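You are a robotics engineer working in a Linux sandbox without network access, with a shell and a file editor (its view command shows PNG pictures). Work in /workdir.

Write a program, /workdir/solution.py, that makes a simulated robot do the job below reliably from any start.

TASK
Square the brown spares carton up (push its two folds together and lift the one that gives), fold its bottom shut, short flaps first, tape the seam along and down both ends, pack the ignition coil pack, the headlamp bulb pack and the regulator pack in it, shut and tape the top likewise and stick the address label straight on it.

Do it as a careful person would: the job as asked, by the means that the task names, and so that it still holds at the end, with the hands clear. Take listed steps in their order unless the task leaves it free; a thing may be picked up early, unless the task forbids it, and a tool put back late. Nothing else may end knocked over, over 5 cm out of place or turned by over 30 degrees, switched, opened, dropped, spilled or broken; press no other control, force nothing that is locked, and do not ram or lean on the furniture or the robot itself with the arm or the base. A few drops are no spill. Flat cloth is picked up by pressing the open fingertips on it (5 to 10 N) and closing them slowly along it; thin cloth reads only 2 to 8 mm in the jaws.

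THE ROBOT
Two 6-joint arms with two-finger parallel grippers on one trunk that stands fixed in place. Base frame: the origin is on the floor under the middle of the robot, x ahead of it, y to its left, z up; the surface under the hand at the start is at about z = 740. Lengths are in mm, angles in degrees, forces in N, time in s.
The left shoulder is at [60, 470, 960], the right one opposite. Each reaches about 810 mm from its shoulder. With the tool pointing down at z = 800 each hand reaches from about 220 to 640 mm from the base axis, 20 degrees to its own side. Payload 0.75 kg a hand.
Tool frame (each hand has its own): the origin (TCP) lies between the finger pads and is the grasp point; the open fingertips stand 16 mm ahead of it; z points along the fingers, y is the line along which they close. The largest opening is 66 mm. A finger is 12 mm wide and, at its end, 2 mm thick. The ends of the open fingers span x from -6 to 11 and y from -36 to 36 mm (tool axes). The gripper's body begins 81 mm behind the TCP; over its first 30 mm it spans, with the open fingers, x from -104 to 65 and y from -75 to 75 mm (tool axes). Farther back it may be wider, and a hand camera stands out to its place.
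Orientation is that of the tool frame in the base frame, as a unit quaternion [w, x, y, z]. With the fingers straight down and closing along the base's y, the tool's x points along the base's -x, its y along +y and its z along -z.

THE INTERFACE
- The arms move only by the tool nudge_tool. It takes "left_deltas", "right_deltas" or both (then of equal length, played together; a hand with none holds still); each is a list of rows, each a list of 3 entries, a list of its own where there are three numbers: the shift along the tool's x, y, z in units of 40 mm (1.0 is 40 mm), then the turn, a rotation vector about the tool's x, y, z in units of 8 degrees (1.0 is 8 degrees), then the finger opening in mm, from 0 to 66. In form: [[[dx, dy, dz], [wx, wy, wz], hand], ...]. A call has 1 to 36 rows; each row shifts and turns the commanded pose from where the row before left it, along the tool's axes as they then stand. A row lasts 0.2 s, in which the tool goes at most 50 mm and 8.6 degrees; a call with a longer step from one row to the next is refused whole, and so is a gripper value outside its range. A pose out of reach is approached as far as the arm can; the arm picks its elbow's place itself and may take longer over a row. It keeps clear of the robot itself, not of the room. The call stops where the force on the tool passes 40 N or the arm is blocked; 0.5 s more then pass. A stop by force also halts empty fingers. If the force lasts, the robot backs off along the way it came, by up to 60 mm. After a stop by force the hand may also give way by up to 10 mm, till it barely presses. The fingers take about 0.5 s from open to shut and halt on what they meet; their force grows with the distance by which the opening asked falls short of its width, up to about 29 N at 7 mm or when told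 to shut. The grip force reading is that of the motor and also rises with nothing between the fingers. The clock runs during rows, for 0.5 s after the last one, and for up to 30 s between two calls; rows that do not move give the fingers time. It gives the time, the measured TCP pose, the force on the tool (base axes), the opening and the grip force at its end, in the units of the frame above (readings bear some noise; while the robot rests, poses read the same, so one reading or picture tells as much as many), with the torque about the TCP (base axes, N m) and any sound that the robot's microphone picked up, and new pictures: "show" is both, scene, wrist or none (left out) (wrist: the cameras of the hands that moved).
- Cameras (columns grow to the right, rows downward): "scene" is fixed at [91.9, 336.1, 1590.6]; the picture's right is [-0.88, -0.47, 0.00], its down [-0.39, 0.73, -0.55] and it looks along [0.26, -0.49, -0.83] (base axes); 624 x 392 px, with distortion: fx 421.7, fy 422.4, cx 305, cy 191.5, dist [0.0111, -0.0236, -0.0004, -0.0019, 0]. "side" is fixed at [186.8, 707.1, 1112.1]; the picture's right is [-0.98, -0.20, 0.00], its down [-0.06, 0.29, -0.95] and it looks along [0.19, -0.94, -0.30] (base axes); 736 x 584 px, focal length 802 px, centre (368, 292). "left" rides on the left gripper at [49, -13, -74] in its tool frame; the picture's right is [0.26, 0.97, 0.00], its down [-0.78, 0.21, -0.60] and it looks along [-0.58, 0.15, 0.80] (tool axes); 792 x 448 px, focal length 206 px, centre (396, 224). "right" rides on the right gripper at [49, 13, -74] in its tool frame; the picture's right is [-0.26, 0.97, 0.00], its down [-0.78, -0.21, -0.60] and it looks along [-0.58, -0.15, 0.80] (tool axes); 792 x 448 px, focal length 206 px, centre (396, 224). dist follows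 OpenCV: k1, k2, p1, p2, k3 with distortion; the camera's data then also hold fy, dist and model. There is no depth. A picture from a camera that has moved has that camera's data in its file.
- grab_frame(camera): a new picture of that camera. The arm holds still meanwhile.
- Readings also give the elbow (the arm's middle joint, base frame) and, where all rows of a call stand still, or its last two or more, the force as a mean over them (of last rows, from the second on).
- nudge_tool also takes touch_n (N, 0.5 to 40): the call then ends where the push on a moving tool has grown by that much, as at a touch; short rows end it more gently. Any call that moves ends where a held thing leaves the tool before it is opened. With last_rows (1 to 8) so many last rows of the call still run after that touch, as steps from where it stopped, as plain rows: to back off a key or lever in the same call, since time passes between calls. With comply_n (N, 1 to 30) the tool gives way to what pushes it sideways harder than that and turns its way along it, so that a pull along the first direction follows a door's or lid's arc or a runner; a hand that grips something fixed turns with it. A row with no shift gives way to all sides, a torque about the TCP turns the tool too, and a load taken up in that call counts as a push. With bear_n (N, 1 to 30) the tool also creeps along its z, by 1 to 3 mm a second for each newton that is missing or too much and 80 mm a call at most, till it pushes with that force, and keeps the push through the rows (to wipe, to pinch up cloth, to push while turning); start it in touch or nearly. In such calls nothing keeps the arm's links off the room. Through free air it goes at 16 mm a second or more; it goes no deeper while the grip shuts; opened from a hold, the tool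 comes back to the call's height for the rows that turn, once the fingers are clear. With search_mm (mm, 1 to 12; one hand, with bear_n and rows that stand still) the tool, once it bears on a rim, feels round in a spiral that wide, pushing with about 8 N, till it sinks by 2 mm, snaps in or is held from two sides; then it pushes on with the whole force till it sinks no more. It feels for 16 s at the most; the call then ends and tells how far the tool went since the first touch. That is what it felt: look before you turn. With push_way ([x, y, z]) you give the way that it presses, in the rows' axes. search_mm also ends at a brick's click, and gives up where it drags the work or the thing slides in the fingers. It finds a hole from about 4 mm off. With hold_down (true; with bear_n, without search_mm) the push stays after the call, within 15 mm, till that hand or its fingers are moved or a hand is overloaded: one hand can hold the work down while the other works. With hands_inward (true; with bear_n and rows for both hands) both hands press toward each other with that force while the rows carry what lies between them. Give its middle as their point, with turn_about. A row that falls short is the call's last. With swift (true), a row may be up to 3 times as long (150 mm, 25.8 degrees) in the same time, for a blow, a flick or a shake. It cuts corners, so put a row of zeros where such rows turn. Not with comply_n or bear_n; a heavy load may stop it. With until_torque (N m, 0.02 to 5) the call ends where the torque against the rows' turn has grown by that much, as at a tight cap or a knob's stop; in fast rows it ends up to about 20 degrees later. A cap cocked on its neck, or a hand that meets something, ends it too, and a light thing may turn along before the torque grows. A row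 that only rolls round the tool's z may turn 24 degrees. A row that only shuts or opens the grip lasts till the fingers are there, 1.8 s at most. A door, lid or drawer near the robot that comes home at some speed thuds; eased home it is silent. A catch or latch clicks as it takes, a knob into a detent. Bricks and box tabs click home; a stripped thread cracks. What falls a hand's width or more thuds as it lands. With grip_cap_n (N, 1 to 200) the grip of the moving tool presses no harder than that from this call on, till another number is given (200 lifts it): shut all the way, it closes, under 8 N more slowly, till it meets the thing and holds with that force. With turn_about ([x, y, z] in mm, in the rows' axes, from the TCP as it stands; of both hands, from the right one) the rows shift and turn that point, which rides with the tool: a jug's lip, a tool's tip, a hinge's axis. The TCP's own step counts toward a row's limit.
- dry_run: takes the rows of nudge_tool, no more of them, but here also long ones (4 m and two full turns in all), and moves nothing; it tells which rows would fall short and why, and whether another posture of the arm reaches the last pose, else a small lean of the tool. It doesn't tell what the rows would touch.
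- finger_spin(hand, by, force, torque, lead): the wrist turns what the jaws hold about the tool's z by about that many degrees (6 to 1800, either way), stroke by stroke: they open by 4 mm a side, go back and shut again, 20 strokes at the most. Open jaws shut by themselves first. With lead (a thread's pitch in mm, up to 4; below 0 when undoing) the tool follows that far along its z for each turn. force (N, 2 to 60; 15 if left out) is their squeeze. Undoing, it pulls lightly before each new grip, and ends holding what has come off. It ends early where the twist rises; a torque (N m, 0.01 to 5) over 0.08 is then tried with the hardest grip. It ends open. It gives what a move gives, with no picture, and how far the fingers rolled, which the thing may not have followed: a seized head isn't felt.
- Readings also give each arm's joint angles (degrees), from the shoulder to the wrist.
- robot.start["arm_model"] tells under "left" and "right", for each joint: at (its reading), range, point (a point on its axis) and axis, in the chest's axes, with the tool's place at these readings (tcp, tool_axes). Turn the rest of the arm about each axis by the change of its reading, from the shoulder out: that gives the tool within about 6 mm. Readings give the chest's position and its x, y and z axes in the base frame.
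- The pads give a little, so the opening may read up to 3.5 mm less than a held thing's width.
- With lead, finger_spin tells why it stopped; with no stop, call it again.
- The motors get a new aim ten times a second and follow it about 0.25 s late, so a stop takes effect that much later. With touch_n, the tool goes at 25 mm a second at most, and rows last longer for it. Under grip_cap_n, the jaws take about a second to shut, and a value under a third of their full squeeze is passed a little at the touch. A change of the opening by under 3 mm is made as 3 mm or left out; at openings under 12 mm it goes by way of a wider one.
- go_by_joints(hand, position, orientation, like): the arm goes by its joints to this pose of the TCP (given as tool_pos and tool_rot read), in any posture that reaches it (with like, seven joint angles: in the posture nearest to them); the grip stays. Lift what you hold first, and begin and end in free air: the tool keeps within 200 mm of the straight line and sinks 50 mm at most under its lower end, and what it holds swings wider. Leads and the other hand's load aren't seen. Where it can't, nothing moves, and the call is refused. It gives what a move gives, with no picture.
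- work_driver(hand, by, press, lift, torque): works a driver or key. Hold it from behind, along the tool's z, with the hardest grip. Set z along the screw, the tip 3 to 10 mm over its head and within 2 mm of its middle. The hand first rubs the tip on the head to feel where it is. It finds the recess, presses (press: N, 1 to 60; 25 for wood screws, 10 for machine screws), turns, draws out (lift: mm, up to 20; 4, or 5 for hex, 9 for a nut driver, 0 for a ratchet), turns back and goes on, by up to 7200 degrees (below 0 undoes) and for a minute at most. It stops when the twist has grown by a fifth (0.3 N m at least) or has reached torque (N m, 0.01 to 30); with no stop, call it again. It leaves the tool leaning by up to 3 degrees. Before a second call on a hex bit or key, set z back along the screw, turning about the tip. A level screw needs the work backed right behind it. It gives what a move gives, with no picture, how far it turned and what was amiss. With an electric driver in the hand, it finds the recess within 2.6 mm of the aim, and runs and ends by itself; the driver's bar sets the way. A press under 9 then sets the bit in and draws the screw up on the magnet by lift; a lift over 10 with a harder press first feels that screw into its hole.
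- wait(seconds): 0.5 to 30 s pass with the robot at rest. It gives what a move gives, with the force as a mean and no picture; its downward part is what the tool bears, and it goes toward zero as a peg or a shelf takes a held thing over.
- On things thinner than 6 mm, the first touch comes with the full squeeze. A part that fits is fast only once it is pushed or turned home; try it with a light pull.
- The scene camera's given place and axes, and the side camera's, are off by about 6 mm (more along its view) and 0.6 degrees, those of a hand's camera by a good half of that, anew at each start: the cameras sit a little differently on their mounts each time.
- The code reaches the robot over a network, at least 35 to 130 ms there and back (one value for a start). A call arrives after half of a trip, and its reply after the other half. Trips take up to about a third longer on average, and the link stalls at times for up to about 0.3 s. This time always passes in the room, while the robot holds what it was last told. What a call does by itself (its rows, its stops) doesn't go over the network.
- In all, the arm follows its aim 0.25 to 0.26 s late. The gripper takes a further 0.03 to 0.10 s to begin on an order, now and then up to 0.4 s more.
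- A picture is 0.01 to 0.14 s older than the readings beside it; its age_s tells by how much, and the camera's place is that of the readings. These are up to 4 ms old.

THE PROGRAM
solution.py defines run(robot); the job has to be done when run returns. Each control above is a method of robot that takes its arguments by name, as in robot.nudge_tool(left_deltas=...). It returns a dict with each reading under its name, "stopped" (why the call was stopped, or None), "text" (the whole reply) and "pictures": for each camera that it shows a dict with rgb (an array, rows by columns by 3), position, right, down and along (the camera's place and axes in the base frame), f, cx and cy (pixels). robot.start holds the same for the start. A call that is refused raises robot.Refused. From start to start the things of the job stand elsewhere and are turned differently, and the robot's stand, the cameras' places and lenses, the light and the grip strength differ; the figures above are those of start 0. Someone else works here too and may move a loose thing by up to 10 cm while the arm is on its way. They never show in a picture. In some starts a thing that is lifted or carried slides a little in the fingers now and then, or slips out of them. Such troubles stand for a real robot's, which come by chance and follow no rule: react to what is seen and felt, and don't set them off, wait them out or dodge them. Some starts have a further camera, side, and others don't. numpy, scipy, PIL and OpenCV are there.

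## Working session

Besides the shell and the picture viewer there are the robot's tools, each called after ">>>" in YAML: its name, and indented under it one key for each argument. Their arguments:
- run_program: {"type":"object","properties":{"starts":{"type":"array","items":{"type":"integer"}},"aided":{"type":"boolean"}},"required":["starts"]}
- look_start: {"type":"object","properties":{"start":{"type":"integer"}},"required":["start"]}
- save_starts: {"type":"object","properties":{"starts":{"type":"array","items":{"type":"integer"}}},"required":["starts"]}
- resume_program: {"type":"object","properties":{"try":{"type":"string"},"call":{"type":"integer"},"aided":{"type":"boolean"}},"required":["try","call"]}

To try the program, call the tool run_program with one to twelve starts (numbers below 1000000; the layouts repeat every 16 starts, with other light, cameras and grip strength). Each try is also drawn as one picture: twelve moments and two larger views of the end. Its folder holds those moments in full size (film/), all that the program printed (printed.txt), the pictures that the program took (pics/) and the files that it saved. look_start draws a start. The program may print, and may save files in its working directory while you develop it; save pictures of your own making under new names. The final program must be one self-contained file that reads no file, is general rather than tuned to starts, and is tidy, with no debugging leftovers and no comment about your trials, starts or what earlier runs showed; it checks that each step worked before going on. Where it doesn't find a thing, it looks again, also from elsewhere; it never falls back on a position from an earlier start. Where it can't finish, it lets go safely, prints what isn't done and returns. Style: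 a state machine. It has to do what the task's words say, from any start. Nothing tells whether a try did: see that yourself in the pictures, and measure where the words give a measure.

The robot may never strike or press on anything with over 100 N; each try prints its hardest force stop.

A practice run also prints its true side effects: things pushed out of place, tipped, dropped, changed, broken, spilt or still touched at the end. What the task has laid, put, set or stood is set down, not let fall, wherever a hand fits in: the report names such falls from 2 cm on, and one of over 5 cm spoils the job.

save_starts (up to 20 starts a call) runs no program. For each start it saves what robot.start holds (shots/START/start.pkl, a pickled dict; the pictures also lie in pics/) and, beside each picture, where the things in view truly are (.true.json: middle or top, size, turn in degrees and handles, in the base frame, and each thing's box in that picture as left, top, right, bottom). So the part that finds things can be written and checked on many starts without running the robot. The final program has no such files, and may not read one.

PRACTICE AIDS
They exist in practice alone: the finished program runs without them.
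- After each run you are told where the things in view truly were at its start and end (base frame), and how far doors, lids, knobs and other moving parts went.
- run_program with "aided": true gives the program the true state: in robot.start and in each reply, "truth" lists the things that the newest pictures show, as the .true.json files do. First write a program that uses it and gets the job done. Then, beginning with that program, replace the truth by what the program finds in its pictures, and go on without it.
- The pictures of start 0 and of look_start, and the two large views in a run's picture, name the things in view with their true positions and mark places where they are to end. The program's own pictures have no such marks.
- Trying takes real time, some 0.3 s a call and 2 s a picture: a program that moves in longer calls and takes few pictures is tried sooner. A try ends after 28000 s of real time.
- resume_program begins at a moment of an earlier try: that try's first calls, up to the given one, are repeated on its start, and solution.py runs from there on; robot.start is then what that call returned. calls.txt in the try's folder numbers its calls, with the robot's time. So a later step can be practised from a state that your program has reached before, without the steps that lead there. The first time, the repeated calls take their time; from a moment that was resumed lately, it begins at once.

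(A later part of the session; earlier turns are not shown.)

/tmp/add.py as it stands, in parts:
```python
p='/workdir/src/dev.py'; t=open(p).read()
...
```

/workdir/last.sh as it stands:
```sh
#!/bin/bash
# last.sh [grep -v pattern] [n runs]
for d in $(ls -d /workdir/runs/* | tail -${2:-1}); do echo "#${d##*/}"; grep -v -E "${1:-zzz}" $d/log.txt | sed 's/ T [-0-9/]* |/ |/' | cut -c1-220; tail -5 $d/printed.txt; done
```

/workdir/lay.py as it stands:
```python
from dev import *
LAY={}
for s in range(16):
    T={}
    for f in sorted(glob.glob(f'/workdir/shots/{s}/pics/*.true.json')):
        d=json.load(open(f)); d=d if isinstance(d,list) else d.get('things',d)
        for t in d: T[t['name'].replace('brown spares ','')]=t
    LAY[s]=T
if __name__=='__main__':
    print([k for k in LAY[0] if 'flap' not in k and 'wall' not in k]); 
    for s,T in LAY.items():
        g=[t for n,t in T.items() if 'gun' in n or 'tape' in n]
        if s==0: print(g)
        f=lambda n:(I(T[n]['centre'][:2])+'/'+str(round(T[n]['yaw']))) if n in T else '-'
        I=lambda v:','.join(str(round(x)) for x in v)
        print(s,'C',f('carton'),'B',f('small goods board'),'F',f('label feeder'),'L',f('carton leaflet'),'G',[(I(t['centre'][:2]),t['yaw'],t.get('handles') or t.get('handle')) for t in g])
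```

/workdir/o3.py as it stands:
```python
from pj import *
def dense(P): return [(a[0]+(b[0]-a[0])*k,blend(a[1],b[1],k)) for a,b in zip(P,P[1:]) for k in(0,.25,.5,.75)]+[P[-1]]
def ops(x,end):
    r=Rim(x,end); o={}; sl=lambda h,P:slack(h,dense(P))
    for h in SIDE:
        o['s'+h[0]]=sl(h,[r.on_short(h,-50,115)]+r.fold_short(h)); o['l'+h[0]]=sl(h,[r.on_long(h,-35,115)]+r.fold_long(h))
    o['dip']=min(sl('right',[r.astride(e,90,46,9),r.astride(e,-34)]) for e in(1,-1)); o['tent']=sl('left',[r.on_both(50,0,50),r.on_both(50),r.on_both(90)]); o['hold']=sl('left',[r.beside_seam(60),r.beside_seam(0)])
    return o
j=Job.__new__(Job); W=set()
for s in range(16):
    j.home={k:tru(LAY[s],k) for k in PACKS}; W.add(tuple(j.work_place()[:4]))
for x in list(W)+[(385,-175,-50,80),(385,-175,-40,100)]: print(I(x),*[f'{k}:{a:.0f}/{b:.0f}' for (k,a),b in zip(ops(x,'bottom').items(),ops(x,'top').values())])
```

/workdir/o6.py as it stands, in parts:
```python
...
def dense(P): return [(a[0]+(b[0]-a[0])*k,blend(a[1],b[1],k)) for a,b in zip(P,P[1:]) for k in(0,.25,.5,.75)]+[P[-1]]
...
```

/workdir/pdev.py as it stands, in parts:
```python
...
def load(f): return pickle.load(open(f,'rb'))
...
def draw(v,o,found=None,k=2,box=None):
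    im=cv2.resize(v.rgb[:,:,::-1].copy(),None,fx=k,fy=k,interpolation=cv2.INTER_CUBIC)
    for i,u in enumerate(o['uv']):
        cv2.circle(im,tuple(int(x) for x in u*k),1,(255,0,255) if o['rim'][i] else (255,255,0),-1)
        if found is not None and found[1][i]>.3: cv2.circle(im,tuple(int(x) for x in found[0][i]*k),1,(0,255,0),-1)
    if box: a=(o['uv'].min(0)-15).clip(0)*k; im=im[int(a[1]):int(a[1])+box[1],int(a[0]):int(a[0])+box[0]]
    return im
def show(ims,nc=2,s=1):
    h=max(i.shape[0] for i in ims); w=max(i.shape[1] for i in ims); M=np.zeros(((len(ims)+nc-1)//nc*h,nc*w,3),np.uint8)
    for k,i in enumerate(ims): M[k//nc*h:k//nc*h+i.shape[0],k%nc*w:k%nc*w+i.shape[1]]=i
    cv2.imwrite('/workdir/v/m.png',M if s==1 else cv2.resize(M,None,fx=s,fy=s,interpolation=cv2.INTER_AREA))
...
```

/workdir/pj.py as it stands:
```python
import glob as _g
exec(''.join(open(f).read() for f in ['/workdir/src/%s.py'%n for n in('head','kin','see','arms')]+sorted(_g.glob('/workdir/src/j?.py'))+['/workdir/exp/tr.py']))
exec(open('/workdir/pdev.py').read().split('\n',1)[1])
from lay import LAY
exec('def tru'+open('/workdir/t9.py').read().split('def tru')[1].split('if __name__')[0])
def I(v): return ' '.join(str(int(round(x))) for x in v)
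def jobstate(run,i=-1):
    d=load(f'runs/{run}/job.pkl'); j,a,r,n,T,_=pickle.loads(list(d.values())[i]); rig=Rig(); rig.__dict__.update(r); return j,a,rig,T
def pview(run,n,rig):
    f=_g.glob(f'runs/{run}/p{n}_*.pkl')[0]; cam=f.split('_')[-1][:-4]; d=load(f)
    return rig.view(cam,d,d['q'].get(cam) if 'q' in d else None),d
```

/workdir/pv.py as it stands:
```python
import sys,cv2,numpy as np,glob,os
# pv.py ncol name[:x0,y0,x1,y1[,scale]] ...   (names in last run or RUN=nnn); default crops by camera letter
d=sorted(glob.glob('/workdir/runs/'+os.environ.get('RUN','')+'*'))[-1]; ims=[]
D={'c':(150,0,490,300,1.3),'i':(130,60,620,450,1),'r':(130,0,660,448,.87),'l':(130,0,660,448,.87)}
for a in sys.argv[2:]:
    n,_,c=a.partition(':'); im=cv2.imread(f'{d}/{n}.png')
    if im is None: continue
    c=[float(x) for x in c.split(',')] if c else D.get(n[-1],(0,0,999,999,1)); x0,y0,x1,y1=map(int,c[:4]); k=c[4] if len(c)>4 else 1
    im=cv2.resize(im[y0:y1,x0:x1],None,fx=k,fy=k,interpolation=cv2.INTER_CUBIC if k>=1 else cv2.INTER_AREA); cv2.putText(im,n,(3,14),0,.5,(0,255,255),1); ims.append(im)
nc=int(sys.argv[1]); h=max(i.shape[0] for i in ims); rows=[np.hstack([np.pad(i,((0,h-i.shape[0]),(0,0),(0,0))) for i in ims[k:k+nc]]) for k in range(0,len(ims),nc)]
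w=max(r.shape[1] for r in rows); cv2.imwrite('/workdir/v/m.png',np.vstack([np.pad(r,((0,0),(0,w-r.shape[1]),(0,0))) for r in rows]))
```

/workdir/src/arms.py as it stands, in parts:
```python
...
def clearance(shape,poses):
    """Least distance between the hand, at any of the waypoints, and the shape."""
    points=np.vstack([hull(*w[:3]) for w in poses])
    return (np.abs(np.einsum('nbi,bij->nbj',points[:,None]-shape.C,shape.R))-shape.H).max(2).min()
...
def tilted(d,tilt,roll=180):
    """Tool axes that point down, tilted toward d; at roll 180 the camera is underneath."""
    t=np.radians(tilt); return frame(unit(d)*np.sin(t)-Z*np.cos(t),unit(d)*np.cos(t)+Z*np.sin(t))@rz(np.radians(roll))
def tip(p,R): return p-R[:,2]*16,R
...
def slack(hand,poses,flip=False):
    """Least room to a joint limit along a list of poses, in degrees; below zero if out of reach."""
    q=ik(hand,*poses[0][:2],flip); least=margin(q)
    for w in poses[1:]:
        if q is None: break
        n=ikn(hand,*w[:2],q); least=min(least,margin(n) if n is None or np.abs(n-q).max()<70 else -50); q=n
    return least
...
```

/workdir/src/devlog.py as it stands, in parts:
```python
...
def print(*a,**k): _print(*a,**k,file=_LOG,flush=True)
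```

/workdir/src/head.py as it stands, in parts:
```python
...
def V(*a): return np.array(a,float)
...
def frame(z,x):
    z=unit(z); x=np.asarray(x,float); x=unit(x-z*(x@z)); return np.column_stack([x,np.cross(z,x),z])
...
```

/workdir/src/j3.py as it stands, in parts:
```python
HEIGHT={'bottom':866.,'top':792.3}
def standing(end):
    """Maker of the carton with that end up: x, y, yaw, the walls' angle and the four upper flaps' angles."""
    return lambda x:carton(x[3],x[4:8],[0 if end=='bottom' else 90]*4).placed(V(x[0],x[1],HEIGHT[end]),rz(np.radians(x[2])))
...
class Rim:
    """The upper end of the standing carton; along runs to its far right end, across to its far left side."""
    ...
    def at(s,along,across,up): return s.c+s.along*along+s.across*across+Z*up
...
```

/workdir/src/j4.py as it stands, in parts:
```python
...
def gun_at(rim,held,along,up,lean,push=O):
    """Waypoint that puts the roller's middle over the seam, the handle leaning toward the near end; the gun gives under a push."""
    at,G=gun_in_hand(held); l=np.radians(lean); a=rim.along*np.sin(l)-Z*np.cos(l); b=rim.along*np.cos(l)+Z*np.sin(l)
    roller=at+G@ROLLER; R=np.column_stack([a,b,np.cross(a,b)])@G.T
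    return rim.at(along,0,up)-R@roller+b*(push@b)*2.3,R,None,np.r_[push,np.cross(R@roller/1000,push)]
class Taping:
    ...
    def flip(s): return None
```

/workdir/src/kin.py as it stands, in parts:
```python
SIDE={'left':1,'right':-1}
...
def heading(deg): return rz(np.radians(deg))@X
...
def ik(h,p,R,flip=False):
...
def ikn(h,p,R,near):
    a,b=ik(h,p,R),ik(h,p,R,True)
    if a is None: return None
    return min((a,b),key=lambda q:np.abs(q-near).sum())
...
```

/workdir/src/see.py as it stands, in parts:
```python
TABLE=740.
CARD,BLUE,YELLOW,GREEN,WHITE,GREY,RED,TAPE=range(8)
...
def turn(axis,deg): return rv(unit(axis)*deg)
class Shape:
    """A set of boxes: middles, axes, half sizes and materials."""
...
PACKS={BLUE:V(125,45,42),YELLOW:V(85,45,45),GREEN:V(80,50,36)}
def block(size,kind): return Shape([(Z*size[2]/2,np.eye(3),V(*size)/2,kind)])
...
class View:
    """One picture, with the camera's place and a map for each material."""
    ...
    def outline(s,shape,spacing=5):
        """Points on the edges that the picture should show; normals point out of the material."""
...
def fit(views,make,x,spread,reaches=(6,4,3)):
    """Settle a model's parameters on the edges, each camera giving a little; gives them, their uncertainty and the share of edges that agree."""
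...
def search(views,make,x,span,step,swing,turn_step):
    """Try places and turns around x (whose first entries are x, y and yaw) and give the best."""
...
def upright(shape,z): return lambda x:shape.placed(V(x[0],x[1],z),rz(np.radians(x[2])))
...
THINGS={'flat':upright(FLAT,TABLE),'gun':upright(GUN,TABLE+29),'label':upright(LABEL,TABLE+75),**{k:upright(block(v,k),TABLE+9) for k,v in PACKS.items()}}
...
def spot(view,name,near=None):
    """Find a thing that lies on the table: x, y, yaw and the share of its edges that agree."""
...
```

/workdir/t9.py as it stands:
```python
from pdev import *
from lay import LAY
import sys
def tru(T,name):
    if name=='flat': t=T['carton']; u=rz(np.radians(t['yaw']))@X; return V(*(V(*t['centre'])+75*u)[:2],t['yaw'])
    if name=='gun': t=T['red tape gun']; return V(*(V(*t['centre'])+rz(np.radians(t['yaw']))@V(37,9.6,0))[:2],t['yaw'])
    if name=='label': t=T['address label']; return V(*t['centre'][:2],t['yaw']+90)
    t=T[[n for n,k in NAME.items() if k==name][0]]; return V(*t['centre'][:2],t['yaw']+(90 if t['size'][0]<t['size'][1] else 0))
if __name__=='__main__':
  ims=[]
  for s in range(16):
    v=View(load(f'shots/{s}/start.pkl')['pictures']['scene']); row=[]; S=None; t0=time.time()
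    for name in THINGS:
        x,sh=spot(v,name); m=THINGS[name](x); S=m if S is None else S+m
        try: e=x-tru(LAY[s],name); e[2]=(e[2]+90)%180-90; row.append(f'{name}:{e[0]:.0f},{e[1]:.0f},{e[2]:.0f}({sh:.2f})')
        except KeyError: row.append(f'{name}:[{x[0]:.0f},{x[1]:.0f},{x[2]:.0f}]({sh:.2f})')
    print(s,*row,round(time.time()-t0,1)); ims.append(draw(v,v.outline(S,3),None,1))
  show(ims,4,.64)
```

>>> resume_program:
  try: "078_start10"
  call: 190
  aided: true

```text
start 10: the program ran to its end; ended at 334 s after 19 calls; force stops 0; side effects: none; picture: runs/080_start10/film.png
truly, at the start (base frame, mm): brown spares carton middle [472.0, -208.0, 742.0], turned -94.0 degrees; ignition coil pack middle [372.0, 110.0, 770.0], turned -75.0 degrees; brown spares carton inside top [428.0, -205.0, 818.0], turned -94.0 degrees; headlamp bulb pack middle [356.0, -6.0, 771.0], turned -75.0 degrees; regulator pack middle [443.0, 17.0, 767.0], turned -75.0 degrees; address label middle [567.0, 110.0, 815.0], turned -80.0 degrees; brown spares carton back bottom flap middle [374.0, -352.0, 751.0], turned to 0.0 degrees (shut 90.0, open 0.0); small goods board middle [389.0, 44.0, 744.0], turned -75.0 degrees; brown spares carton front bottom flap middle [384.0, -202.0, 742.0], turned to 0.0 degrees (shut 90.0, open 0.0); brown spares carton back wall middle [463.0, -358.0, 751.0], turned to 178.0 degrees (shut 90.0, open 0.0); brown spares carton left bottom flap middle [390.0, -168.0, 748.0], turned to 0.0 degrees (shut 90.0, open 0.0); brown spares carton left wall middle [475.0, -173.0, 748.0], turned to 2.0 degrees (shut 90.0, open 0.0); brown spares carton back top flap middle [551.0, -364.0, 751.0], turned to 0.0 degrees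 (shut 90.0, open 0.0); brown spares carton front top flap middle [561.0, -214.0, 742.0], turned to 0.0 degrees (shut 90.0, open 0.0); brown spares carton left top flap middle [559.0, -179.0, 748.0], turned to 0.0 degrees (shut 90.0, open 0.0); label feeder middle [593.0, 115.0, 777.0], turned -80.0 degrees
truly, at the end (base frame, mm): brown spares carton middle [292.0, -269.0, 866.0], turned -41.0 degrees; ignition coil pack middle [372.0, 110.0, 770.0], turned -75.0 degrees; brown spares carton inside top [343.0, -211.0, 911.0], turned -41.0 degrees; headlamp bulb pack middle [358.0, -7.0, 771.0], turned -75.0 degrees; regulator pack middle [443.0, 17.0, 767.0], turned -75.0 degrees; address label middle [567.0, 110.0, 815.0], turned -80.0 degrees; red tape gun middle [490.0, -569.0, 769.0], turned 12.0 degrees; brown spares carton right wall middle [429.0, -287.0, 866.0], turned to 87.5 degrees (shut 90.0, open 0.0); brown spares carton right top flap middle [429.0, -287.0, 782.0], turned to -0.0 degrees (shut 90.0, open 0.0); brown spares carton right bottom flap middle [402.0, -261.0, 909.0], turned to 96.3 degrees (shut 90.0, open 0.0); brown spares carton left bottom flap middle [289.0, -166.0, 910.0], turned to 94.4 degrees (shut 90.0, open 0.0); brown spares carton left wall middle [261.0, -140.0, 866.0], turned to 87.5 degrees (shut 90.0, open 0.0); brown spares carton back bottom flap middle [373.0, -187.0, 917.0], turned to 90.5 degrees (shut 90.0, open 0.0); brown spares carton front bottom flap middle [317.0, -240.0, 917.0], turned to 90.4 degrees (shut 90.0, open 0.0); brown spares carton front top flap middle [293.0, -269.0, 778.0], turned to 0.5 degrees (shut 90.0, open 0.0); brown spares carton back wall middle [398.0, -158.0, 866.0], turned to 92.5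 degrees (shut 90.0, open 0.0)
truly, parts that move: brown spares carton back bottom flap turns from 90 (shut) to 0 (open) degrees: 0 at the start, 0 to 90.5 on the way, 90.5 at the end; brown spares carton front bottom flap turns from 90 (shut) to 0 (open) degrees: 0 at the start, 0 to 90.4 on the way, 90.4 at the end; brown spares carton back wall turns from 90 (shut) to 0 (open) degrees: 178 at the start, 92.5 to 178 on the way, 92.5 at the end; brown spares carton left bottom flap turns from 90 (shut) to 0 (open) degrees: 0 at the start, 0 to 94.8 on the way, 94.4 at the end; brown spares carton left wall turns from 90 (shut) to 0 (open) degrees: 2 at the start, 2 to 87.5 on the way, 87.5 at the end; brown spares carton back top flap turns from 90 (shut) to 0 (open) degrees: 0 at the start, -0.3 to 0.7 on the way, 0.7 at the end; brown spares carton front top flap turns from 90 (shut) to 0 (open) degrees: 0 at the start, 0 to 0.5 on the way, 0.5 at the end; brown spares carton left top flap turns from 90 (shut) to 0 (open) degrees: 0 at the start, 0 to 0 on the way, 0 at the end
```

```bash
cd /workdir; ./last.sh; python3 pv.py 3 p0c:0,0,624,392,.7 p1c:0,0,624,392,.7 p3c:0,0,624,392,.7 p1r p2r p3r
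```

```text
#080_start10
resumed (np.float64(0.2999999999999545), '/workdir/runs/078_start10/job.pkl')
== f call 190 t=306 real=0
== put_gun call 191 t=309 real=6
   held 195 [60.2  0.8 -1.1  0.7 -1.6  8.3] [0.3 0.3 0.2 1.1 0.9 1.1] 0.63
   T p0 c 345 -214 866 l -41/-0 hz -1.00 th 88 ro 489 -43 -57 gt 0 2 0 B 90/90/94/96 | l e -4 3 -1 f 0 0 0 g66 r e 0 -2 2 f 0 0 -2 g22
   T p1 c 345 -214 866 l -41/-0 hz -1.00 th 88 ro 486 -41 -119 gt 0 2 0 B 90/90/94/96 | l e -4 3 -1 f 0 0 0 g66 r e 1 0 2 f 1 -1 -2 g22
   T p2 c 345 -213 866 l -41/-0 hz -1.00 th 88 ro 471 -62 -147 gt -1 -45 1 B 90/90/94/96 | l e -4 3 -1 f 0 0 0 g66 r e -4 -2 3 f 6 0 -10 g22
   T p3 c 345 -213 866 l -41/0 hz -1.00 th 88 B 90/90/94/96 | l e -4 3 -1 f 0 0 0 g66 r e -4 0 -1 f 2 0 -1 g50
== flip call 207 t=333 real=43
== end call 209 t=333 real=43
```

View /workdir/v/m.png

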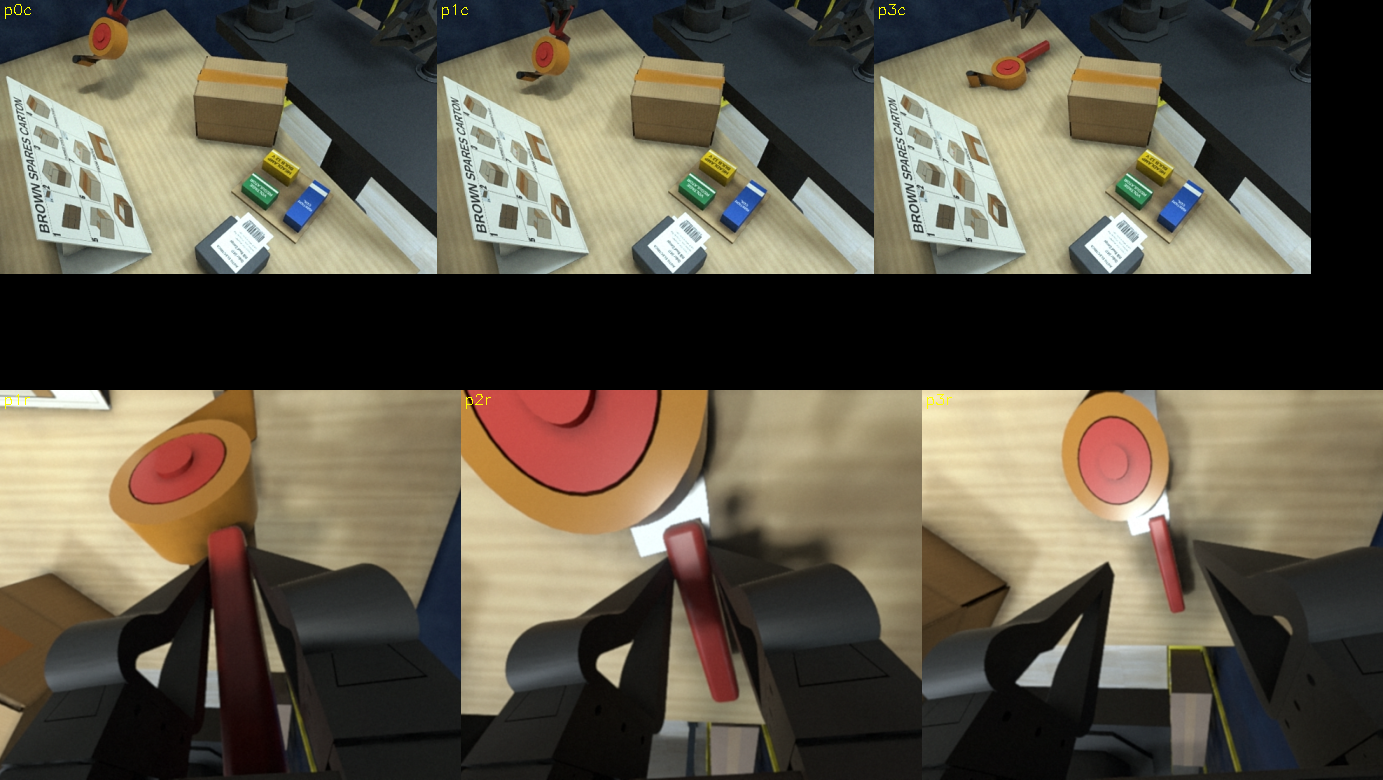

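```bash
cd /workdir
cat > o9.py <<'E'
from pj import *
import itertools
def palm(hand,c,yaw,roll,side,pitch,push=0,off=0):
    along=heading(yaw); d=along*SIDE[hand]; u=turn(along,roll)@Z; t=np.radians(pitch*np.cos(np.radians(roll)))
    R=frame(d*np.cos(t)-u*np.sin(t),side*u); return tip(c-d*(113.5+off+6*abs(np.sin(t)))-R[:,0]*2,R)+(66,d*push)
def course(a,b,way,mid=-80,high=930):
    out=[]
    for k in np.linspace(0,1,41):
        r=np.interp(k,(.2,.8),(0,180))*way
        xy=[np.interp(k,(.05,.95),(a[i],b[i])) for i in(0,1)]
        out.append((V(*xy,np.interp(k,(0,.2,.4,.6,.8,1),(841,885,high,high,865,817))),np.interp(k,(.05,.3,.7,.95),(a[2],mid,mid,b[2])),r))
    return out
if __name__=='__main__':
  for lay,a,b in((10,(345,-214,-41),(375,-222,-45)),(0,(375,-165,-45),(375,-165,-45))):
    things=sum((THINGS[k](tru(LAY[lay],k)) for k in(*PACKS,'gun')),STAND+block((2000,2000,740),GREY))
    for way,pitch,mid in itertools.product((1,-1),(30,45),(-45,-65,-85)):
        o=[]
        for h in SIDE:
            for side in(1,-1):
                P=[palm(h,*w,side,pitch) for w in course(a,b,way,mid)]
                o.append(f'{h[0]}{side:+d}: {slack(h,P):4.0f}/{slack(h,P,True):4.0f} cl {clearance(things,P):3.0f}')
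        print(lay,way,pitch,mid,' | '.join(o))
E
python3 o9.py
```

```text
Traceback (most recent call last):
  File "/workdir/o9.py", line 15, in <module>
    things=sum((THINGS[k](tru(LAY[lay],k)) for k in(*PACKS,'gun')),STAND+block((2000,2000,740),GREY))
  File "/workdir/o9.py", line 15, in <genexpr>
    things=sum((THINGS[k](tru(LAY[lay],k)) for k in(*PACKS,'gun')),STAND+block((2000,2000,740),GREY))
                          ~~~^^^^^^^^^^^^
  File "<string>", line 3, in tru
KeyError: 'red tape gun'
```

```bash
cd /workdir; sed -i "s/tru(LAY\[lay\],k)/PL[lay][k]/; s/^import itertools/import itertools\nPL=pickle.load(open('lay.pkl','rb'))/" o9.py; python3 o9.py; grep -n "STAND=" src/see.py; python3 -c "
from pj import *
print(STAND.C,STAND.H); print(LAY[10]['small goods board'])"
```

```text
10 1 30 -45 l+1:  -50/  23 cl -23 | l-1:   22/ -50 cl -38 | r+1:   -8/ -50 cl  62 | r-1:  -50/ -29 cl  46
10 1 30 -65 l+1:  -50/  23 cl -23 | l-1:  -50/ -50 cl -38 | r+1:   10/ -50 cl  50 | r-1:  -50/ -11 cl  32
10 1 30 -85 l+1:  -50/ -50 cl -23 | l-1:  -50/ -50 cl -38 | r+1:   16/ -50 cl  44 | r-1:  -50/   1 cl  26
10 1 45 -45 l+1:  -50/ -50 cl   6 | l-1:  -50/ -50 cl  -5 | r+1:  -12/ -50 cl  71 | r-1:  -50/ -33 cl  52
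10 1 45 -65 l+1:  -50/ -50 cl   6 | l-1:  -50/ -50 cl  -5 | r+1:    7/ -50 cl  62 | r-1:  -50/ -13 cl  52
10 1 45 -85 l+1:  -50/ -50 cl   6 | l-1:  -50/ -50 cl  -5 | r+1:   23/ -50 cl  71 | r-1:  -50/   2 cl  52
10 -1 30 -45 l+1:   23/ -50 cl -23 | l-1:  -50/  23 cl -38 | r+1:  -50/ -27 cl  62 | r-1:   -7/ -50 cl  46
10 -1 30 -65 l+1:  -50/ -50 cl -23 | l-1:  -50/  23 cl -38 | r+1:  -50/ -10 cl  50 | r-1:   11/ -50 cl  32
10 -1 30 -85 l+1:  -50/ -50 cl -23 | l-1:  -50/ -50 cl -38 | r+1:  -50/   1 cl  44 | r-1:   16/ -50 cl  26
10 -1 45 -45 l+1:  -50/ -50 cl   6 | l-1:  -50/ -50 cl  -5 | r+1:  -50/ -32 cl  71 | r-1:  -11/ -50 cl  52
10 -1 45 -65 l+1:  -50/ -50 cl   6 | l-1:  -50/ -50 cl  -5 | r+1:  -50/ -13 cl  62 | r-1:    8/ -50 cl  52
10 -1 45 -85 l+1:  -50/ -50 cl   6 | l-1:  -50/ -50 cl  -5 | r+1:  -50/   2 cl  71 | r-1:   23/ -50 cl  52
0 1 30 -45 l+1:  -50/  31 cl -23 | l-1:   13/ -50 cl -38 | r+1:   -7/ -50 cl  61 | r-1:  -50/ -27 cl  46
0 1 30 -65 l+1:  -50/  25 cl -23 | l-1:  -50/ -50 cl -38 | r+1:   14/ -50 cl  55 | r-1:  -50/  -7 cl  42
0 1 30 -85 l+1:  -50/ -50 cl -23 | l-1:  -50/ -50 cl -38 | r+1:   15/ -50 cl  44 | r-1:  -50/   3 cl  33
0 1 45 -45 l+1:  -50/  32 cl   6 | l-1:  -50/ -50 cl  -5 | r+1:  -99/ -99 cl  68 | r-1:  -50/ -35 cl  68
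0 1 45 -65 l+1:  -50/ -50 cl   6 | l-1:  -50/ -50 cl  -5 | r+1:   10/ -50 cl  60 | r-1:  -50/ -11 cl  60
0 1 45 -85 l+1:  -50/ -50 cl   6 | l-1:  -50/ -50 cl  -5 | r+1:   23/ -50 cl  59 | r-1:  -50/   6 cl  59
0 -1 30 -45 l+1:   13/ -50 cl -23 | l-1:  -50/  30 cl -38 | r+1:  -50/ -27 cl  61 | r-1:   -7/ -50 cl  46
0 -1 30 -65 l+1:  -50/ -50 cl -23 | l-1:  -50/  20 cl -38 | r+1:  -50/  -7 cl  55 | r-1:   14/ -50 cl  42
0 -1 30 -85 l+1:  -50/ -50 cl -23 | l-1:  -50/ -50 cl -38 | r+1:  -50/   3 cl  44 | r-1:   14/ -50 cl  33
0 -1 45 -45 l+1:   28/ -50 cl   6 | l-1:   32/ -50 cl  -5 | r+1:  -50/ -36 cl  68 | r-1:  -99/ -99 cl  68
0 -1 45 -65 l+1:  -50/ -50 cl   6 | l-1:  -50/ -50 cl  -5 | r+1:  -50/ -11 cl  60 | r-1:   10/ -50 cl  60
0 -1 45 -85 l+1:  -50/ -50 cl   6 | l-1:  -50/ -50 cl  -5 | r+1:  -50/   6 cl  60 | r-1:   23/ -50 cl  59
39:LABEL=block((114,76,.4),WHITE); FEEDER=block((118,120,75),GREY).placed(X*26,np.eye(3)); STAND=block((400,1200,833),GREY)
[[  0.    0.  416.5]] [[200.  600.  416.5]]
{'name': 'small goods board', 'centre': [389.0, 44.0, 744.0], 'size': [200.0, 170.0, 9.0], 'yaw': -75.0, 'tilt': 0, 'foot_top_z': [740.0, 749.0], 'box': [334, 382, 475, 474]}
```

```bash
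cd /workdir; cat > o9.py <<'E'
from pj import *
import itertools
PL=pickle.load(open('lay.pkl','rb'))
def palm(hand,c,yaw,roll,side,pitch,push=0,off=0):
    along=heading(yaw); d=along*SIDE[hand]; u=turn(along,roll)@Z; t=np.radians(pitch)
    R=frame(d*np.cos(t)-u*np.sin(t),side*u); return tip(c-d*(113.5+off+6*abs(np.sin(t)))-R[:,0]*2,R)+(66,d*push)
def course(h,a,b,way,side,p0,pm,p1,yawk,high=930):
    out=[]
    for k in np.linspace(0,1,61):
        r=np.interp(k,(.3,.75),(0,180))*way
        xy=[np.interp(k,(.05,.3),(a[i],b[i])) for i in(0,1)]
        out.append(palm(h,V(*xy,np.interp(k,(0,.25,.8,1),(841,high,high,817))),np.interp(k,yawk,(a[2],b[2])),r,side,np.interp(k,(.05,.25,.3,.75,.8,.95),(p0,pm,pm,-pm,-pm,-p1))))
    return out
def q5(h,P,flip):
    q=ik(h,*P[0][:2],flip); m=99
    for w in P:
        if q is None: return -1
        q=ikn(h,*w[:2],q); m=min(m,abs(q[4])) if q is not None else -1
    return m
if __name__=='__main__':
  T={lay:sum((THINGS[k](PL[lay][k]) for k in(*PACKS,'gun')),STAND+block((2000,2000,740),GREY)) for lay in(0,10)}
  for ey in(-70,-85):
   for yawk in((.05,.25),(.2,.4)):
    for way in(1,-1):
      for h in SIDE:
        res=[]
        for side,flip,p0,pm,p1 in itertools.product((1,-1),(0,1),(35,50),(0,15),(35,50)):
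            sc=[]
            for lay,a,b in((10,(345,-214,-41),(385,-222,ey)),(0,(375,-165,-45),(385,-180,ey))):
                P=course(h,a,b,way,side,p0,pm,p1,yawk); s=slack(h,P,flip)
                sc.append((s,q5(h,P,flip),clearance(T[lay],P)) if s>0 else (s,0,0))
                if s<=0: break
            m=np.min(sc,0); res.append((min(m[0],m[1]-5,m[2]),side,flip,p0,pm,p1,I(m)))
        res.sort(reverse=True); print(ey,yawk,way,h,*[r[1:] for r in res[:2]])
E
python3 o9.py
```

```text
-70 (0.05, 0.25) 1 left (-1, 1, 50, 15, 35, '10 8 6') (-1, 1, 50, 0, 35, '3 8 6')
-70 (0.05, 0.25) 1 right (1, 0, 50, 0, 50, '17 65 26') (1, 0, 50, 0, 35, '17 75 26')
-70 (0.05, 0.25) -1 left (1, 1, 50, 15, 50, '-50 0 0') (1, 1, 50, 15, 35, '-50 0 0')
-70 (0.05, 0.25) -1 right (-1, 0, 50, 0, 50, '17 65 26') (-1, 0, 35, 0, 50, '17 65 26')
-70 (0.2, 0.4) 1 left (-1, 1, 50, 15, 35, '10 8 6') (-1, 1, 50, 0, 35, '3 8 6')
-70 (0.2, 0.4) 1 right (1, 0, 50, 15, 50, '9 65 53') (1, 0, 50, 15, 35, '9 75 33')
-70 (0.2, 0.4) -1 left (1, 1, 50, 15, 50, '-50 0 0') (1, 1, 50, 15, 35, '-50 0 0')
-70 (0.2, 0.4) -1 right (-1, 0, 50, 15, 50, '9 65 48') (-1, 0, 35, 15, 50, '7 65 48')
-85 (0.05, 0.25) 1 left (-1, 1, 35, 15, 50, '22 16 9') (-1, 1, 35, 15, 35, '23 16 9')
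-85 (0.05, 0.25) 1 right (1, 0, 50, 15, 50, '26 53 52') (1, 0, 50, 15, 35, '26 63 29')
-85 (0.05, 0.25) -1 left (1, 1, 50, 15, 50, '-50 0 0') (1, 1, 50, 15, 35, '-50 0 0')
-85 (0.05, 0.25) -1 right (-1, 0, 50, 15, 50, '26 53 48') (-1, 0, 50, 0, 50, '24 53 26')
-85 (0.2, 0.4) 1 left (-1, 1, 50, 15, 50, '22 24 15') (-1, 1, 50, 0, 50, '22 24 15')
-85 (0.2, 0.4) 1 right (1, 0, 50, 15, 50, '9 53 52') (1, 0, 50, 15, 35, '9 63 29')
-85 (0.2, 0.4) -1 left (1, 1, 50, 15, 50, '-50 0 0') (1, 1, 50, 15, 35, '-50 0 0')
-85 (0.2, 0.4) -1 right (-1, 0, 50, 15, 50, '9 53 48') (-1, 0, 35, 15, 50, '7 53 48')
```

```bash
cd /workdir; cat t9.py; cat o6.py; cat pdev.py | head -40
```

```text
from pdev import *
from lay import LAY
import sys
def tru(T,name):
    if name=='flat': t=T['carton']; u=rz(np.radians(t['yaw']))@X; return V(*(V(*t['centre'])+75*u)[:2],t['yaw'])
    if name=='gun': t=T['red tape gun']; return V(*(V(*t['centre'])+rz(np.radians(t['yaw']))@V(37,9.6,0))[:2],t['yaw'])
    if name=='label': t=T['address label']; return V(*t['centre'][:2],t['yaw']+90)
    t=T[[n for n,k in NAME.items() if k==name][0]]; return V(*t['centre'][:2],t['yaw']+(90 if t['size'][0]<t['size'][1] else 0))
if __name__=='__main__':
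  ims=[]
  for s in range(16):
    v=View(load(f'shots/{s}/start.pkl')['pictures']['scene']); row=[]; S=None; t0=time.time()
    for name in THINGS:
        x,sh=spot(v,name); m=THINGS[name](x); S=m if S is None else S+m
        try: e=x-tru(LAY[s],name); e[2]=(e[2]+90)%180-90; row.append(f'{name}:{e[0]:.0f},{e[1]:.0f},{e[2]:.0f}({sh:.2f})')
        except KeyError: row.append(f'{name}:[{x[0]:.0f},{x[1]:.0f},{x[2]:.0f}]({sh:.2f})')
    print(s,*row,round(time.time()-t0,1)); ims.append(draw(v,v.outline(S,3),None,1))
  show(ims,4,.64)
from pj import *
import sys
def dense(P): return [(a[0]+(b[0]-a[0])*k,blend(a[1],b[1],k)) for a,b in zip(P,P[1:]) for k in(0,.25,.5,.75)]+[P[-1]]
P=pickle.load(open('lay.pkl','rb'))
if __name__=='__main__':
  for s in P:
    x=P[s]['gun']; w=gun_grasp(x); print(s,I(ik('right',*w)),round(slack('right',gun_lift(*w,x[2]))),round(slack('right',[w,(w[0]+Z*110,w[1])])),end=' | ')
  held=V(67,0,0,0,0,0); path=[(165,-50,5),(125,-50,-3),(125,20,0),(100,25,10),(0,14,15),(-100,14,25),(-125,14,35),(-125,-20,42),(-125,-50,42),(-125,-50,55),(-125,-50,25),(-165,-50,25),(-165,40,25)]
  print()
  for W in((375,-165,-45),(355,-215,-45)):
    for end in HEIGHT:
        rim=Rim(V(*W,88),end); print(W,end,[round(margin(ik('right',*gun_at(rim,held,*w)[:2]))) for w in path]); 
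  rim=Rim(V(375,-165,-45,88),'bottom')
  for w in path: q=ik('right',*gun_at(rim,held,*w)[:2]); print(w,I(q),'wrist',I(fk('right',q,True)[3]))
exec(open('/workdir/src/head.py').read()+open('/workdir/src/kin.py').read()+open('/workdir/src/see.py').read()+open('/workdir/src/arms.py').read()+open('/workdir/exp/tr.py').read())
import json,glob
NAME={'ignition coil pack':BLUE,'headlamp bulb pack':YELLOW,'regulator pack':GREEN}
def load(f): return pickle.load(open(f,'rb'))
def truth(*ds): return {t['name'].replace('brown spares ',''):t for d in ds for t in d['truth']}
def tcarton(T):
    c,B,th=truthbox(T); a=lambda e:[T.get(f'carton {k} {e} flap',{}).get('now',0) for k in('front','back','left','right')]
    if th<5:
        u=rz(np.radians(T['carton']['yaw']))@X
        if 'carton back wall' in T: u=unit((V(*T['carton back wall']['centre'])-T['carton']['centre'])*[1,1,0]+u*100)
        c=V(*T['carton']['centre'][:2],746.1)+u*75; B=np.column_stack([u,Z,np.cross(u,Z)])
    return carton(th,a('top'),a('bottom')).placed(c,B)
def tpacks(T):
    o=None
    for n,k in NAME.items():
        if n in T:
            t=T[n]; b=block(PACKS[k],k).placed(V(*t['centre'][:2],t['foot_top_z'][0]),rz(np.radians(t['yaw']+(90 if t['size'][0]<t['size'][1] else 0)))); o=b if o is None else o+b
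    return o
def draw(v,o,found=None,k=2,box=None):
    im=cv2.resize(v.rgb[:,:,::-1].copy(),None,fx=k,fy=k,interpolation=cv2.INTER_CUBIC)
    for i,u in enumerate(o['uv']):
        cv2.circle(im,tuple(int(x) for x in u*k),1,(255,0,255) if o['rim'][i] else (255,255,0),-1)
        if found is not None and found[1][i]>.3: cv2.circle(im,tuple(int(x) for x in found[0][i]*k),1,(0,255,0),-1)
    if box: a=(o['uv'].min(0)-15).clip(0)*k; im=im[int(a[1]):int(a[1])+box[1],int(a[0]):int(a[0])+box[0]]
    return im
def show(ims,nc=2,s=1):
    h=max(i.shape[0] for i in ims); w=max(i.shape[1] for i in ims); M=np.zeros(((len(ims)+nc-1)//nc*h,nc*w,3),np.uint8)
    for k,i in enumerate(ims): M[k//nc*h:k//nc*h+i.shape[0],k%nc*w:k%nc*w+i.shape[1]]=i
    cv2.imwrite('/workdir/v/m.png',M if s==1 else cv2.resize(M,None,fx=s,fy=s,interpolation=cv2.INTER_AREA))
def campose(v,S,ang=7,spread=(10,10,10,4,4,4)):
    o=v.outline(S,8); P=S.points(o['box'],o['local']); i=o['rim']; best=(-9,None)
    g=np.arange(-ang,ang+.1,1.); G=np.stack(np.meshgrid(g,g,g),-1).reshape(-1,3); Rs=Rot.from_rotvec(G,degrees=True).as_matrix()
    uv=np.array([v.project(P[i],R=v.R@r) for r in Rs]); sc=0
    for k in set(o['kind']):
        j=o['kind'][i]==k
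        if j.any():
            m=cv2.GaussianBlur(v.maps[k],(0,0),2); sc=sc+np.nan_to_num(lookup(m,uv[:,j]-o['n'][i][j]*4)-lookup(m,uv[:,j]+o['n'][i][j]*4)).sum(1)
    p0,R0=v.p,v.R; x=np.r_[0,0,0,G[sc.argmax()]]
    for reach in(10,7,5,3,3):
        v.p,v.R=p0+x[:3],R0@rv(x[3:]); o=v.outline(S); uv,w=v.find(o,reach); P=S.points(o['box'],o['local'])
```

```bash
cd /workdir; cat > t12.py <<'E'
from pj import *
BOARD=upright(block((170,200,9),CARD),TABLE); ims=[]
for s in range(16):
    v=View(load(f'shots/{s}/start.pkl')['pictures']['scene'],*(lambda p:(V(*p['position']),np.column_stack([p['right'],p['down'],p['along']])))(load(f'shots/{s}/start.pkl')['pictures']['scene']))
    P={k:spot(v,k) for k in PACKS}; packs=sum((THINGS[k](P[k][0]) for k in(YELLOW,GREEN)),THINGS[BLUE](P[BLUE][0]))
    t=LAY[s]['small goods board']; c=np.mean([P[k][0][:2] for k in PACKS],0); t0=time.time()
    x=search([v],BOARD,V(*c,0),48,4,90,5); x,_,sh=fit([v],lambda x:BOARD(x)+packs,x,(8,8,6),(5,3,3))
    print(s,I(x),'err',I(x[:2]-t['centre'][:2]),round((x[2]-t['yaw'])%180-90),round(sh,2),[round(P[k][1],2) for k in PACKS],round(time.time()-t0,1)); ims.append(draw(v,v.outline(BOARD(x),3),None,1.5,(300,260)))
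show(ims,6,.8)
E
python3 t12.py
```

```text
0 326 146 0 err -6 16 0 0.75 [np.float64(0.77), np.float64(0.79), np.float64(0.51)] 0.2
1 385 236 -84 err 6 26 -90 0.73 [np.float64(0.74), np.float64(0.97), np.float64(0.82)] 0.2
2 373 68 -3 err -19 -83 -1 0.45 [np.float64(0.02), np.float64(0.67), np.float64(0.69)] 0.2
3 386 172 0 err 4 -8 0 0.93 [np.float64(0.99), np.float64(0.82), np.float64(0.88)] 0.2
4 360 244 -13 err 7 -12 1 0.4 [np.float64(0.66), np.float64(0.1), np.float64(0.31)] 0.1
5 403 190 -6 err 12 -3 0 0.89 [np.float64(0.91), np.float64(0.77), np.float64(0.98)] 0.2
6 324 186 0 err -8 6 0 0.81 [np.float64(0.77), np.float64(0.82), np.float64(0.82)] 0.2
7 445 174 -8 err 37 -14 -90 0.61 [np.float64(0.82), np.float64(0.59), np.float64(0.71)] 0.2
8 344 172 -7 err 6 0 0 0.84 [np.float64(0.75), np.float64(0.75), np.float64(0.79)] 0.2
9 378 139 -8 err -5 -9 0 0.95 [np.float64(1.0), np.float64(0.95), np.float64(0.88)] 0.2
10 387 44 14 err -2 0 -1 0.79 [np.float64(0.68), np.float64(0.74), np.float64(0.92)] 0.2
11 337 148 -4 err 4 -6 -1 0.8 [np.float64(0.68), np.float64(0.75), np.float64(0.67)] 0.2
12 373 103 4 err -9 -6 1 0.77 [np.float64(0.68), np.float64(0.71), np.float64(0.55)] 0.2
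13 374 122 -10 err -6 13 0 0.86 [np.float64(0.69), np.float64(0.81), np.float64(0.93)] 0.2
14 376 173 0 err -6 -7 0 0.81 [np.float64(0.8), np.float64(0.96), np.float64(0.77)] 0.2
15 398 207 -26 err -1 6 -1 0.95 [np.float64(0.99), np.float64(0.97), np.float64(0.84)] 0.2
```

View /workdir/v/m.png

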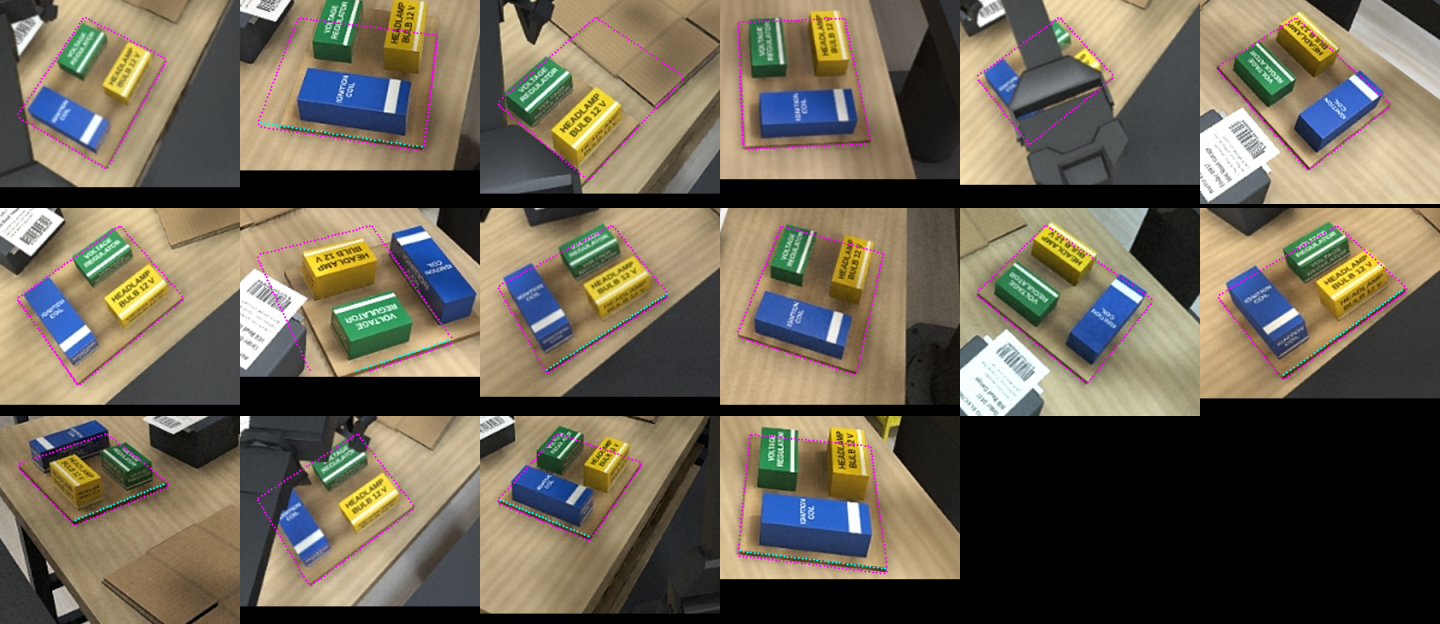

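```bash
cd /workdir; cat > o10.py <<'E'
from pj import *
from o6 import dense
from o3 import ops
x=V(380,-215,-45,90,0,0,0,0); rim=Rim(x,'top'); S=standing('top')(x); S=Shape([b for i,b in enumerate(S.boxes) if i%3!=2])
for name,along,ztip in(('blue',-30,747+42-13),('yel',30,747+45-13),('green',0,792+36-13)):
    res=[]
    for tilt in range(0,26,2):
        for off in range(0,26,2):
            P=[tip(rim.at(along,off,ztip+u-rim.c[2]),tilted(rim.across,tilt))+(52,) for u in range(0,160,10)]
            res.append((round(clearance(S,P),1),tilt,off,round(slack('right',P))))
    res.sort(reverse=True); print(name,res[:5],[r for r in res if r[2]<=10][:2])
held=V(61,0,0,0,0,6); path=[(185,-20,0),(165,-55,0),(126,-55,-3),(120,21,3),(-25,16,18),(-116,16,28),(-138,14,45),(-138,0,55),(-126,-58,55),(-145,-56,50),(-175,30,32),(-200,80,32)]
for W in((380,-215,-45),(380,-235,-45),(380,-190,-45),(395,-215,-45),(365,-215,-45),(380,-215,-38),(380,-215,-52)):
    print(W,*[f'{k}:{a:.0f}/{b:.0f}' for (k,a),b in zip(ops(V(*W,80),'bottom').items(),ops(V(*W,88),'top').values())],'gun',[round(slack('right',dense([gun_at(Rim(V(*W,88),end),held,*w) for w in path]))) for end in HEIGHT])
E
python3 o10.py
```

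```text
375 -165 -45 80 sl:31/28 ll:25/18 sr:-99/26 lr:52/43 dip:47/43 tent:37/31 hold:28/22
355 -215 -45 80 sl:21/21 ll:16/11 sr:8/28 lr:44/34 dip:50/49 tent:28/23 hold:22/16
385 -175 -50 80 sl:32/28 ll:14/12 sr:-99/29 lr:52/43 dip:47/42 tent:36/30 hold:21/16
385 -175 -40 100 sl:36/24 ll:24/17 sr:12/19 lr:53/44 dip:46/41 tent:33/27 hold:28/22
blue [(np.float64(5.0), 20, 24, 47), (np.float64(5.0), 20, 22, 48), (np.float64(5.0), 18, 24, 47), (np.float64(5.0), 18, 22, 47), (np.float64(5.0), 18, 20, 47)] [(np.float64(5.0), 4, 10, 43), (np.float64(5.0), 4, 8, 44)]
yel [(np.float64(5.0), 20, 24, 47), (np.float64(5.0), 20, 22, 47), (np.float64(5.0), 18, 24, 46), (np.float64(5.0), 18, 22, 47), (np.float64(5.0), 18, 20, 47)] [(np.float64(5.0), 4, 10, 43), (np.float64(5.0), 4, 8, 43)]
green [(np.float64(23.4), 2, 24, 45), (np.float64(23.4), 2, 22, 45), (np.float64(22.5), 2, 20, 45), (np.float64(22.3), 4, 24, 46), (np.float64(21.9), 8, 24, 48)] [(np.float64(16.5), 0, 10, 46), (np.float64(15.5), 4, 10, 48)]
(380, -215, -45) sl:20/19 ll:-99/6 sr:-99/24 lr:47/38 dip:49/46 tent:27/21 hold:17/12 gun [20, 32]
(380, -235, -45) sl:14/15 ll:-99/-4 sr:-99/24 lr:46/36 dip:49/47 tent:20/17 hold:-99/7 gun [22, 33]
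(380, -190, -45) sl:26/24 ll:18/13 sr:-99/25 lr:50/41 dip:48/44 tent:32/26 hold:23/17 gun [16, 30]
(395, -215, -45) sl:19/19 ll:-99/2 sr:-99/22 lr:49/40 dip:48/44 tent:26/20 hold:14/9 gun [21, 33]
(365, -215, -45) sl:21/20 ll:14/9 sr:4/27 lr:45/36 dip:50/48 tent:28/22 hold:20/15 gun [19, 31]
(380, -215, -38) sl:12/16 ll:16/10 sr:-99/18 lr:48/39 dip:47/44 tent:22/18 hold:22/17 gun [26, 37]
(380, -215, -52) sl:25/22 ll:-99/-99 sr:10/30 lr:47/38 dip:50/47 tent:29/24 hold:-99/5 gun [10, 26]
```

```bash
cd /workdir; cat > o11.py <<'E'
from o9 import *
def course(h,a,b,p0,pm,p1,mid,yk,out=20,high=925,zend=822):
    o=[]
    for k in np.linspace(0,1,81):
        xy=[np.interp(k,(.05,.3,.7,.95),(a[i],(a[i]+b[i])/2+out*(i==0),(a[i]+b[i])/2+out*(i==0),b[i])) for i in(0,1)]
        o.append(palm(h,V(*xy,np.interp(k,(0,.2,.8,1),(1658.3-zend,high,high,zend))),np.interp(k,(*yk,1-yk[1],1-yk[0]),(a[2],mid,mid,b[2])),np.interp(k,(.28,.72),(0,180)),-SIDE[h],np.interp(k,(.03,.22,.78,.97),(p0,pm,-pm,-p1)) if .0<=k else 0))
    return o
T={lay:sum((THINGS[k](PL[lay][k]) for k in(*PACKS,'gun')),STAND+block((2000,2000,740),GREY)) for lay in(0,10)}
res=[]
for p0,pm,p1,mid,yk,out in itertools.product((45,52),(0,15),(45,52),(-75,-88),((.1,.28),(.18,.32)),(0,20)):
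    r=[]
    for h in SIDE:
        sc=[]
        for lay,a,b in((10,(345,-214,-41),(370,-215,-45)),(0,(375,-185,-45),(378,-185,-45))):
            P=course(h,a,b,p0,pm,p1,mid,yk,out); s=slack(h,P,h=='left'); sc.append((s,q5(h,P,h=='left'),clearance(T[lay],P)))
        r.append(np.min(sc,0))
    res.append((min(np.min(r,0)-[0,5,0]),p0,pm,p1,mid,yk,out,I(r[0]),I(r[1])))
res.sort(reverse=True)
for r in res[:12]: print(*r[1:],sep=' | ')
E
python3 o11.py
```

```text
52 | 15 | 52 | -75 | (0.18, 0.32) | 20 | -50 25 11 | 10 84 42
52 | 15 | 52 | -75 | (0.18, 0.32) | 0 | -50 25 11 | 12 84 42
52 | 15 | 52 | -75 | (0.1, 0.28) | 20 | -50 17 11 | 21 84 42
52 | 15 | 52 | -75 | (0.1, 0.28) | 0 | -50 18 11 | 22 84 42
52 | 15 | 52 | -88 | (0.18, 0.32) | 20 | -50 25 11 | 11 84 42
52 | 15 | 52 | -88 | (0.18, 0.32) | 0 | -50 25 11 | 12 84 42
52 | 15 | 52 | -88 | (0.1, 0.28) | 20 | -50 14 11 | 25 84 42
52 | 15 | 52 | -88 | (0.1, 0.28) | 0 | -50 15 11 | 25 84 42
52 | 15 | 45 | -75 | (0.18, 0.32) | 20 | -50 24 0 | 10 85 42
52 | 15 | 45 | -75 | (0.18, 0.32) | 0 | -50 24 0 | 12 85 42
52 | 15 | 45 | -75 | (0.1, 0.28) | 20 | -50 17 0 | 21 85 42
52 | 15 | 45 | -75 | (0.1, 0.28) | 0 | -50 18 0 | 22 85 42
```

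```bash
cd /workdir; cat > o12.py <<'E'
exec(open('o11.py').read().split('res=[]')[0])
for b in((378,-185,-45),(378,-185,-60),(378,-185,-70)):
  P=course('left',(375,-185,-45),b,52,15,52,-80,(.18,.32),10); q=ik('left',*P[0][:2],True); Q=[]
  for w in P: q=ikn('left',*w[:2],q); q=q if not Q else Q[-1]+(q-Q[-1]+180)%360-180; Q.append(q); q=(q+180)%360-180
  print(b,*[I(q[3:]) for q in Q[::8]],sep=' | ')
E
python3 o12.py
```

```text
(378, -185, -45) | 145 -31 -126 | 112 -26 -94 | 51 -30 -38 | -29 -39 12 | -31 -50 -30 | -36 -56 -68 | -45 -53 -102 | -36 -41 -148 | 50 -30 -217 | 109 -25 -270 | 143 -29 -303
(378, -185, -60) | 145 -31 -126 | 112 -26 -94 | 51 -30 -38 | -29 -39 12 | -31 -50 -30 | -36 -56 -68 | -45 -53 -102 | -41 -42 -144 | 4 -24 -183 | 103 -5 -279 | 167 -18 -343
(378, -185, -70) | 145 -31 -126 | 112 -26 -94 | 51 -30 -38 | -29 -39 12 | -31 -50 -30 | -36 -56 -68 | -45 -53 -102 | -44 -43 -142 | -30 -26 -157 | -102 -8 -85 | -162 -19 -24
```

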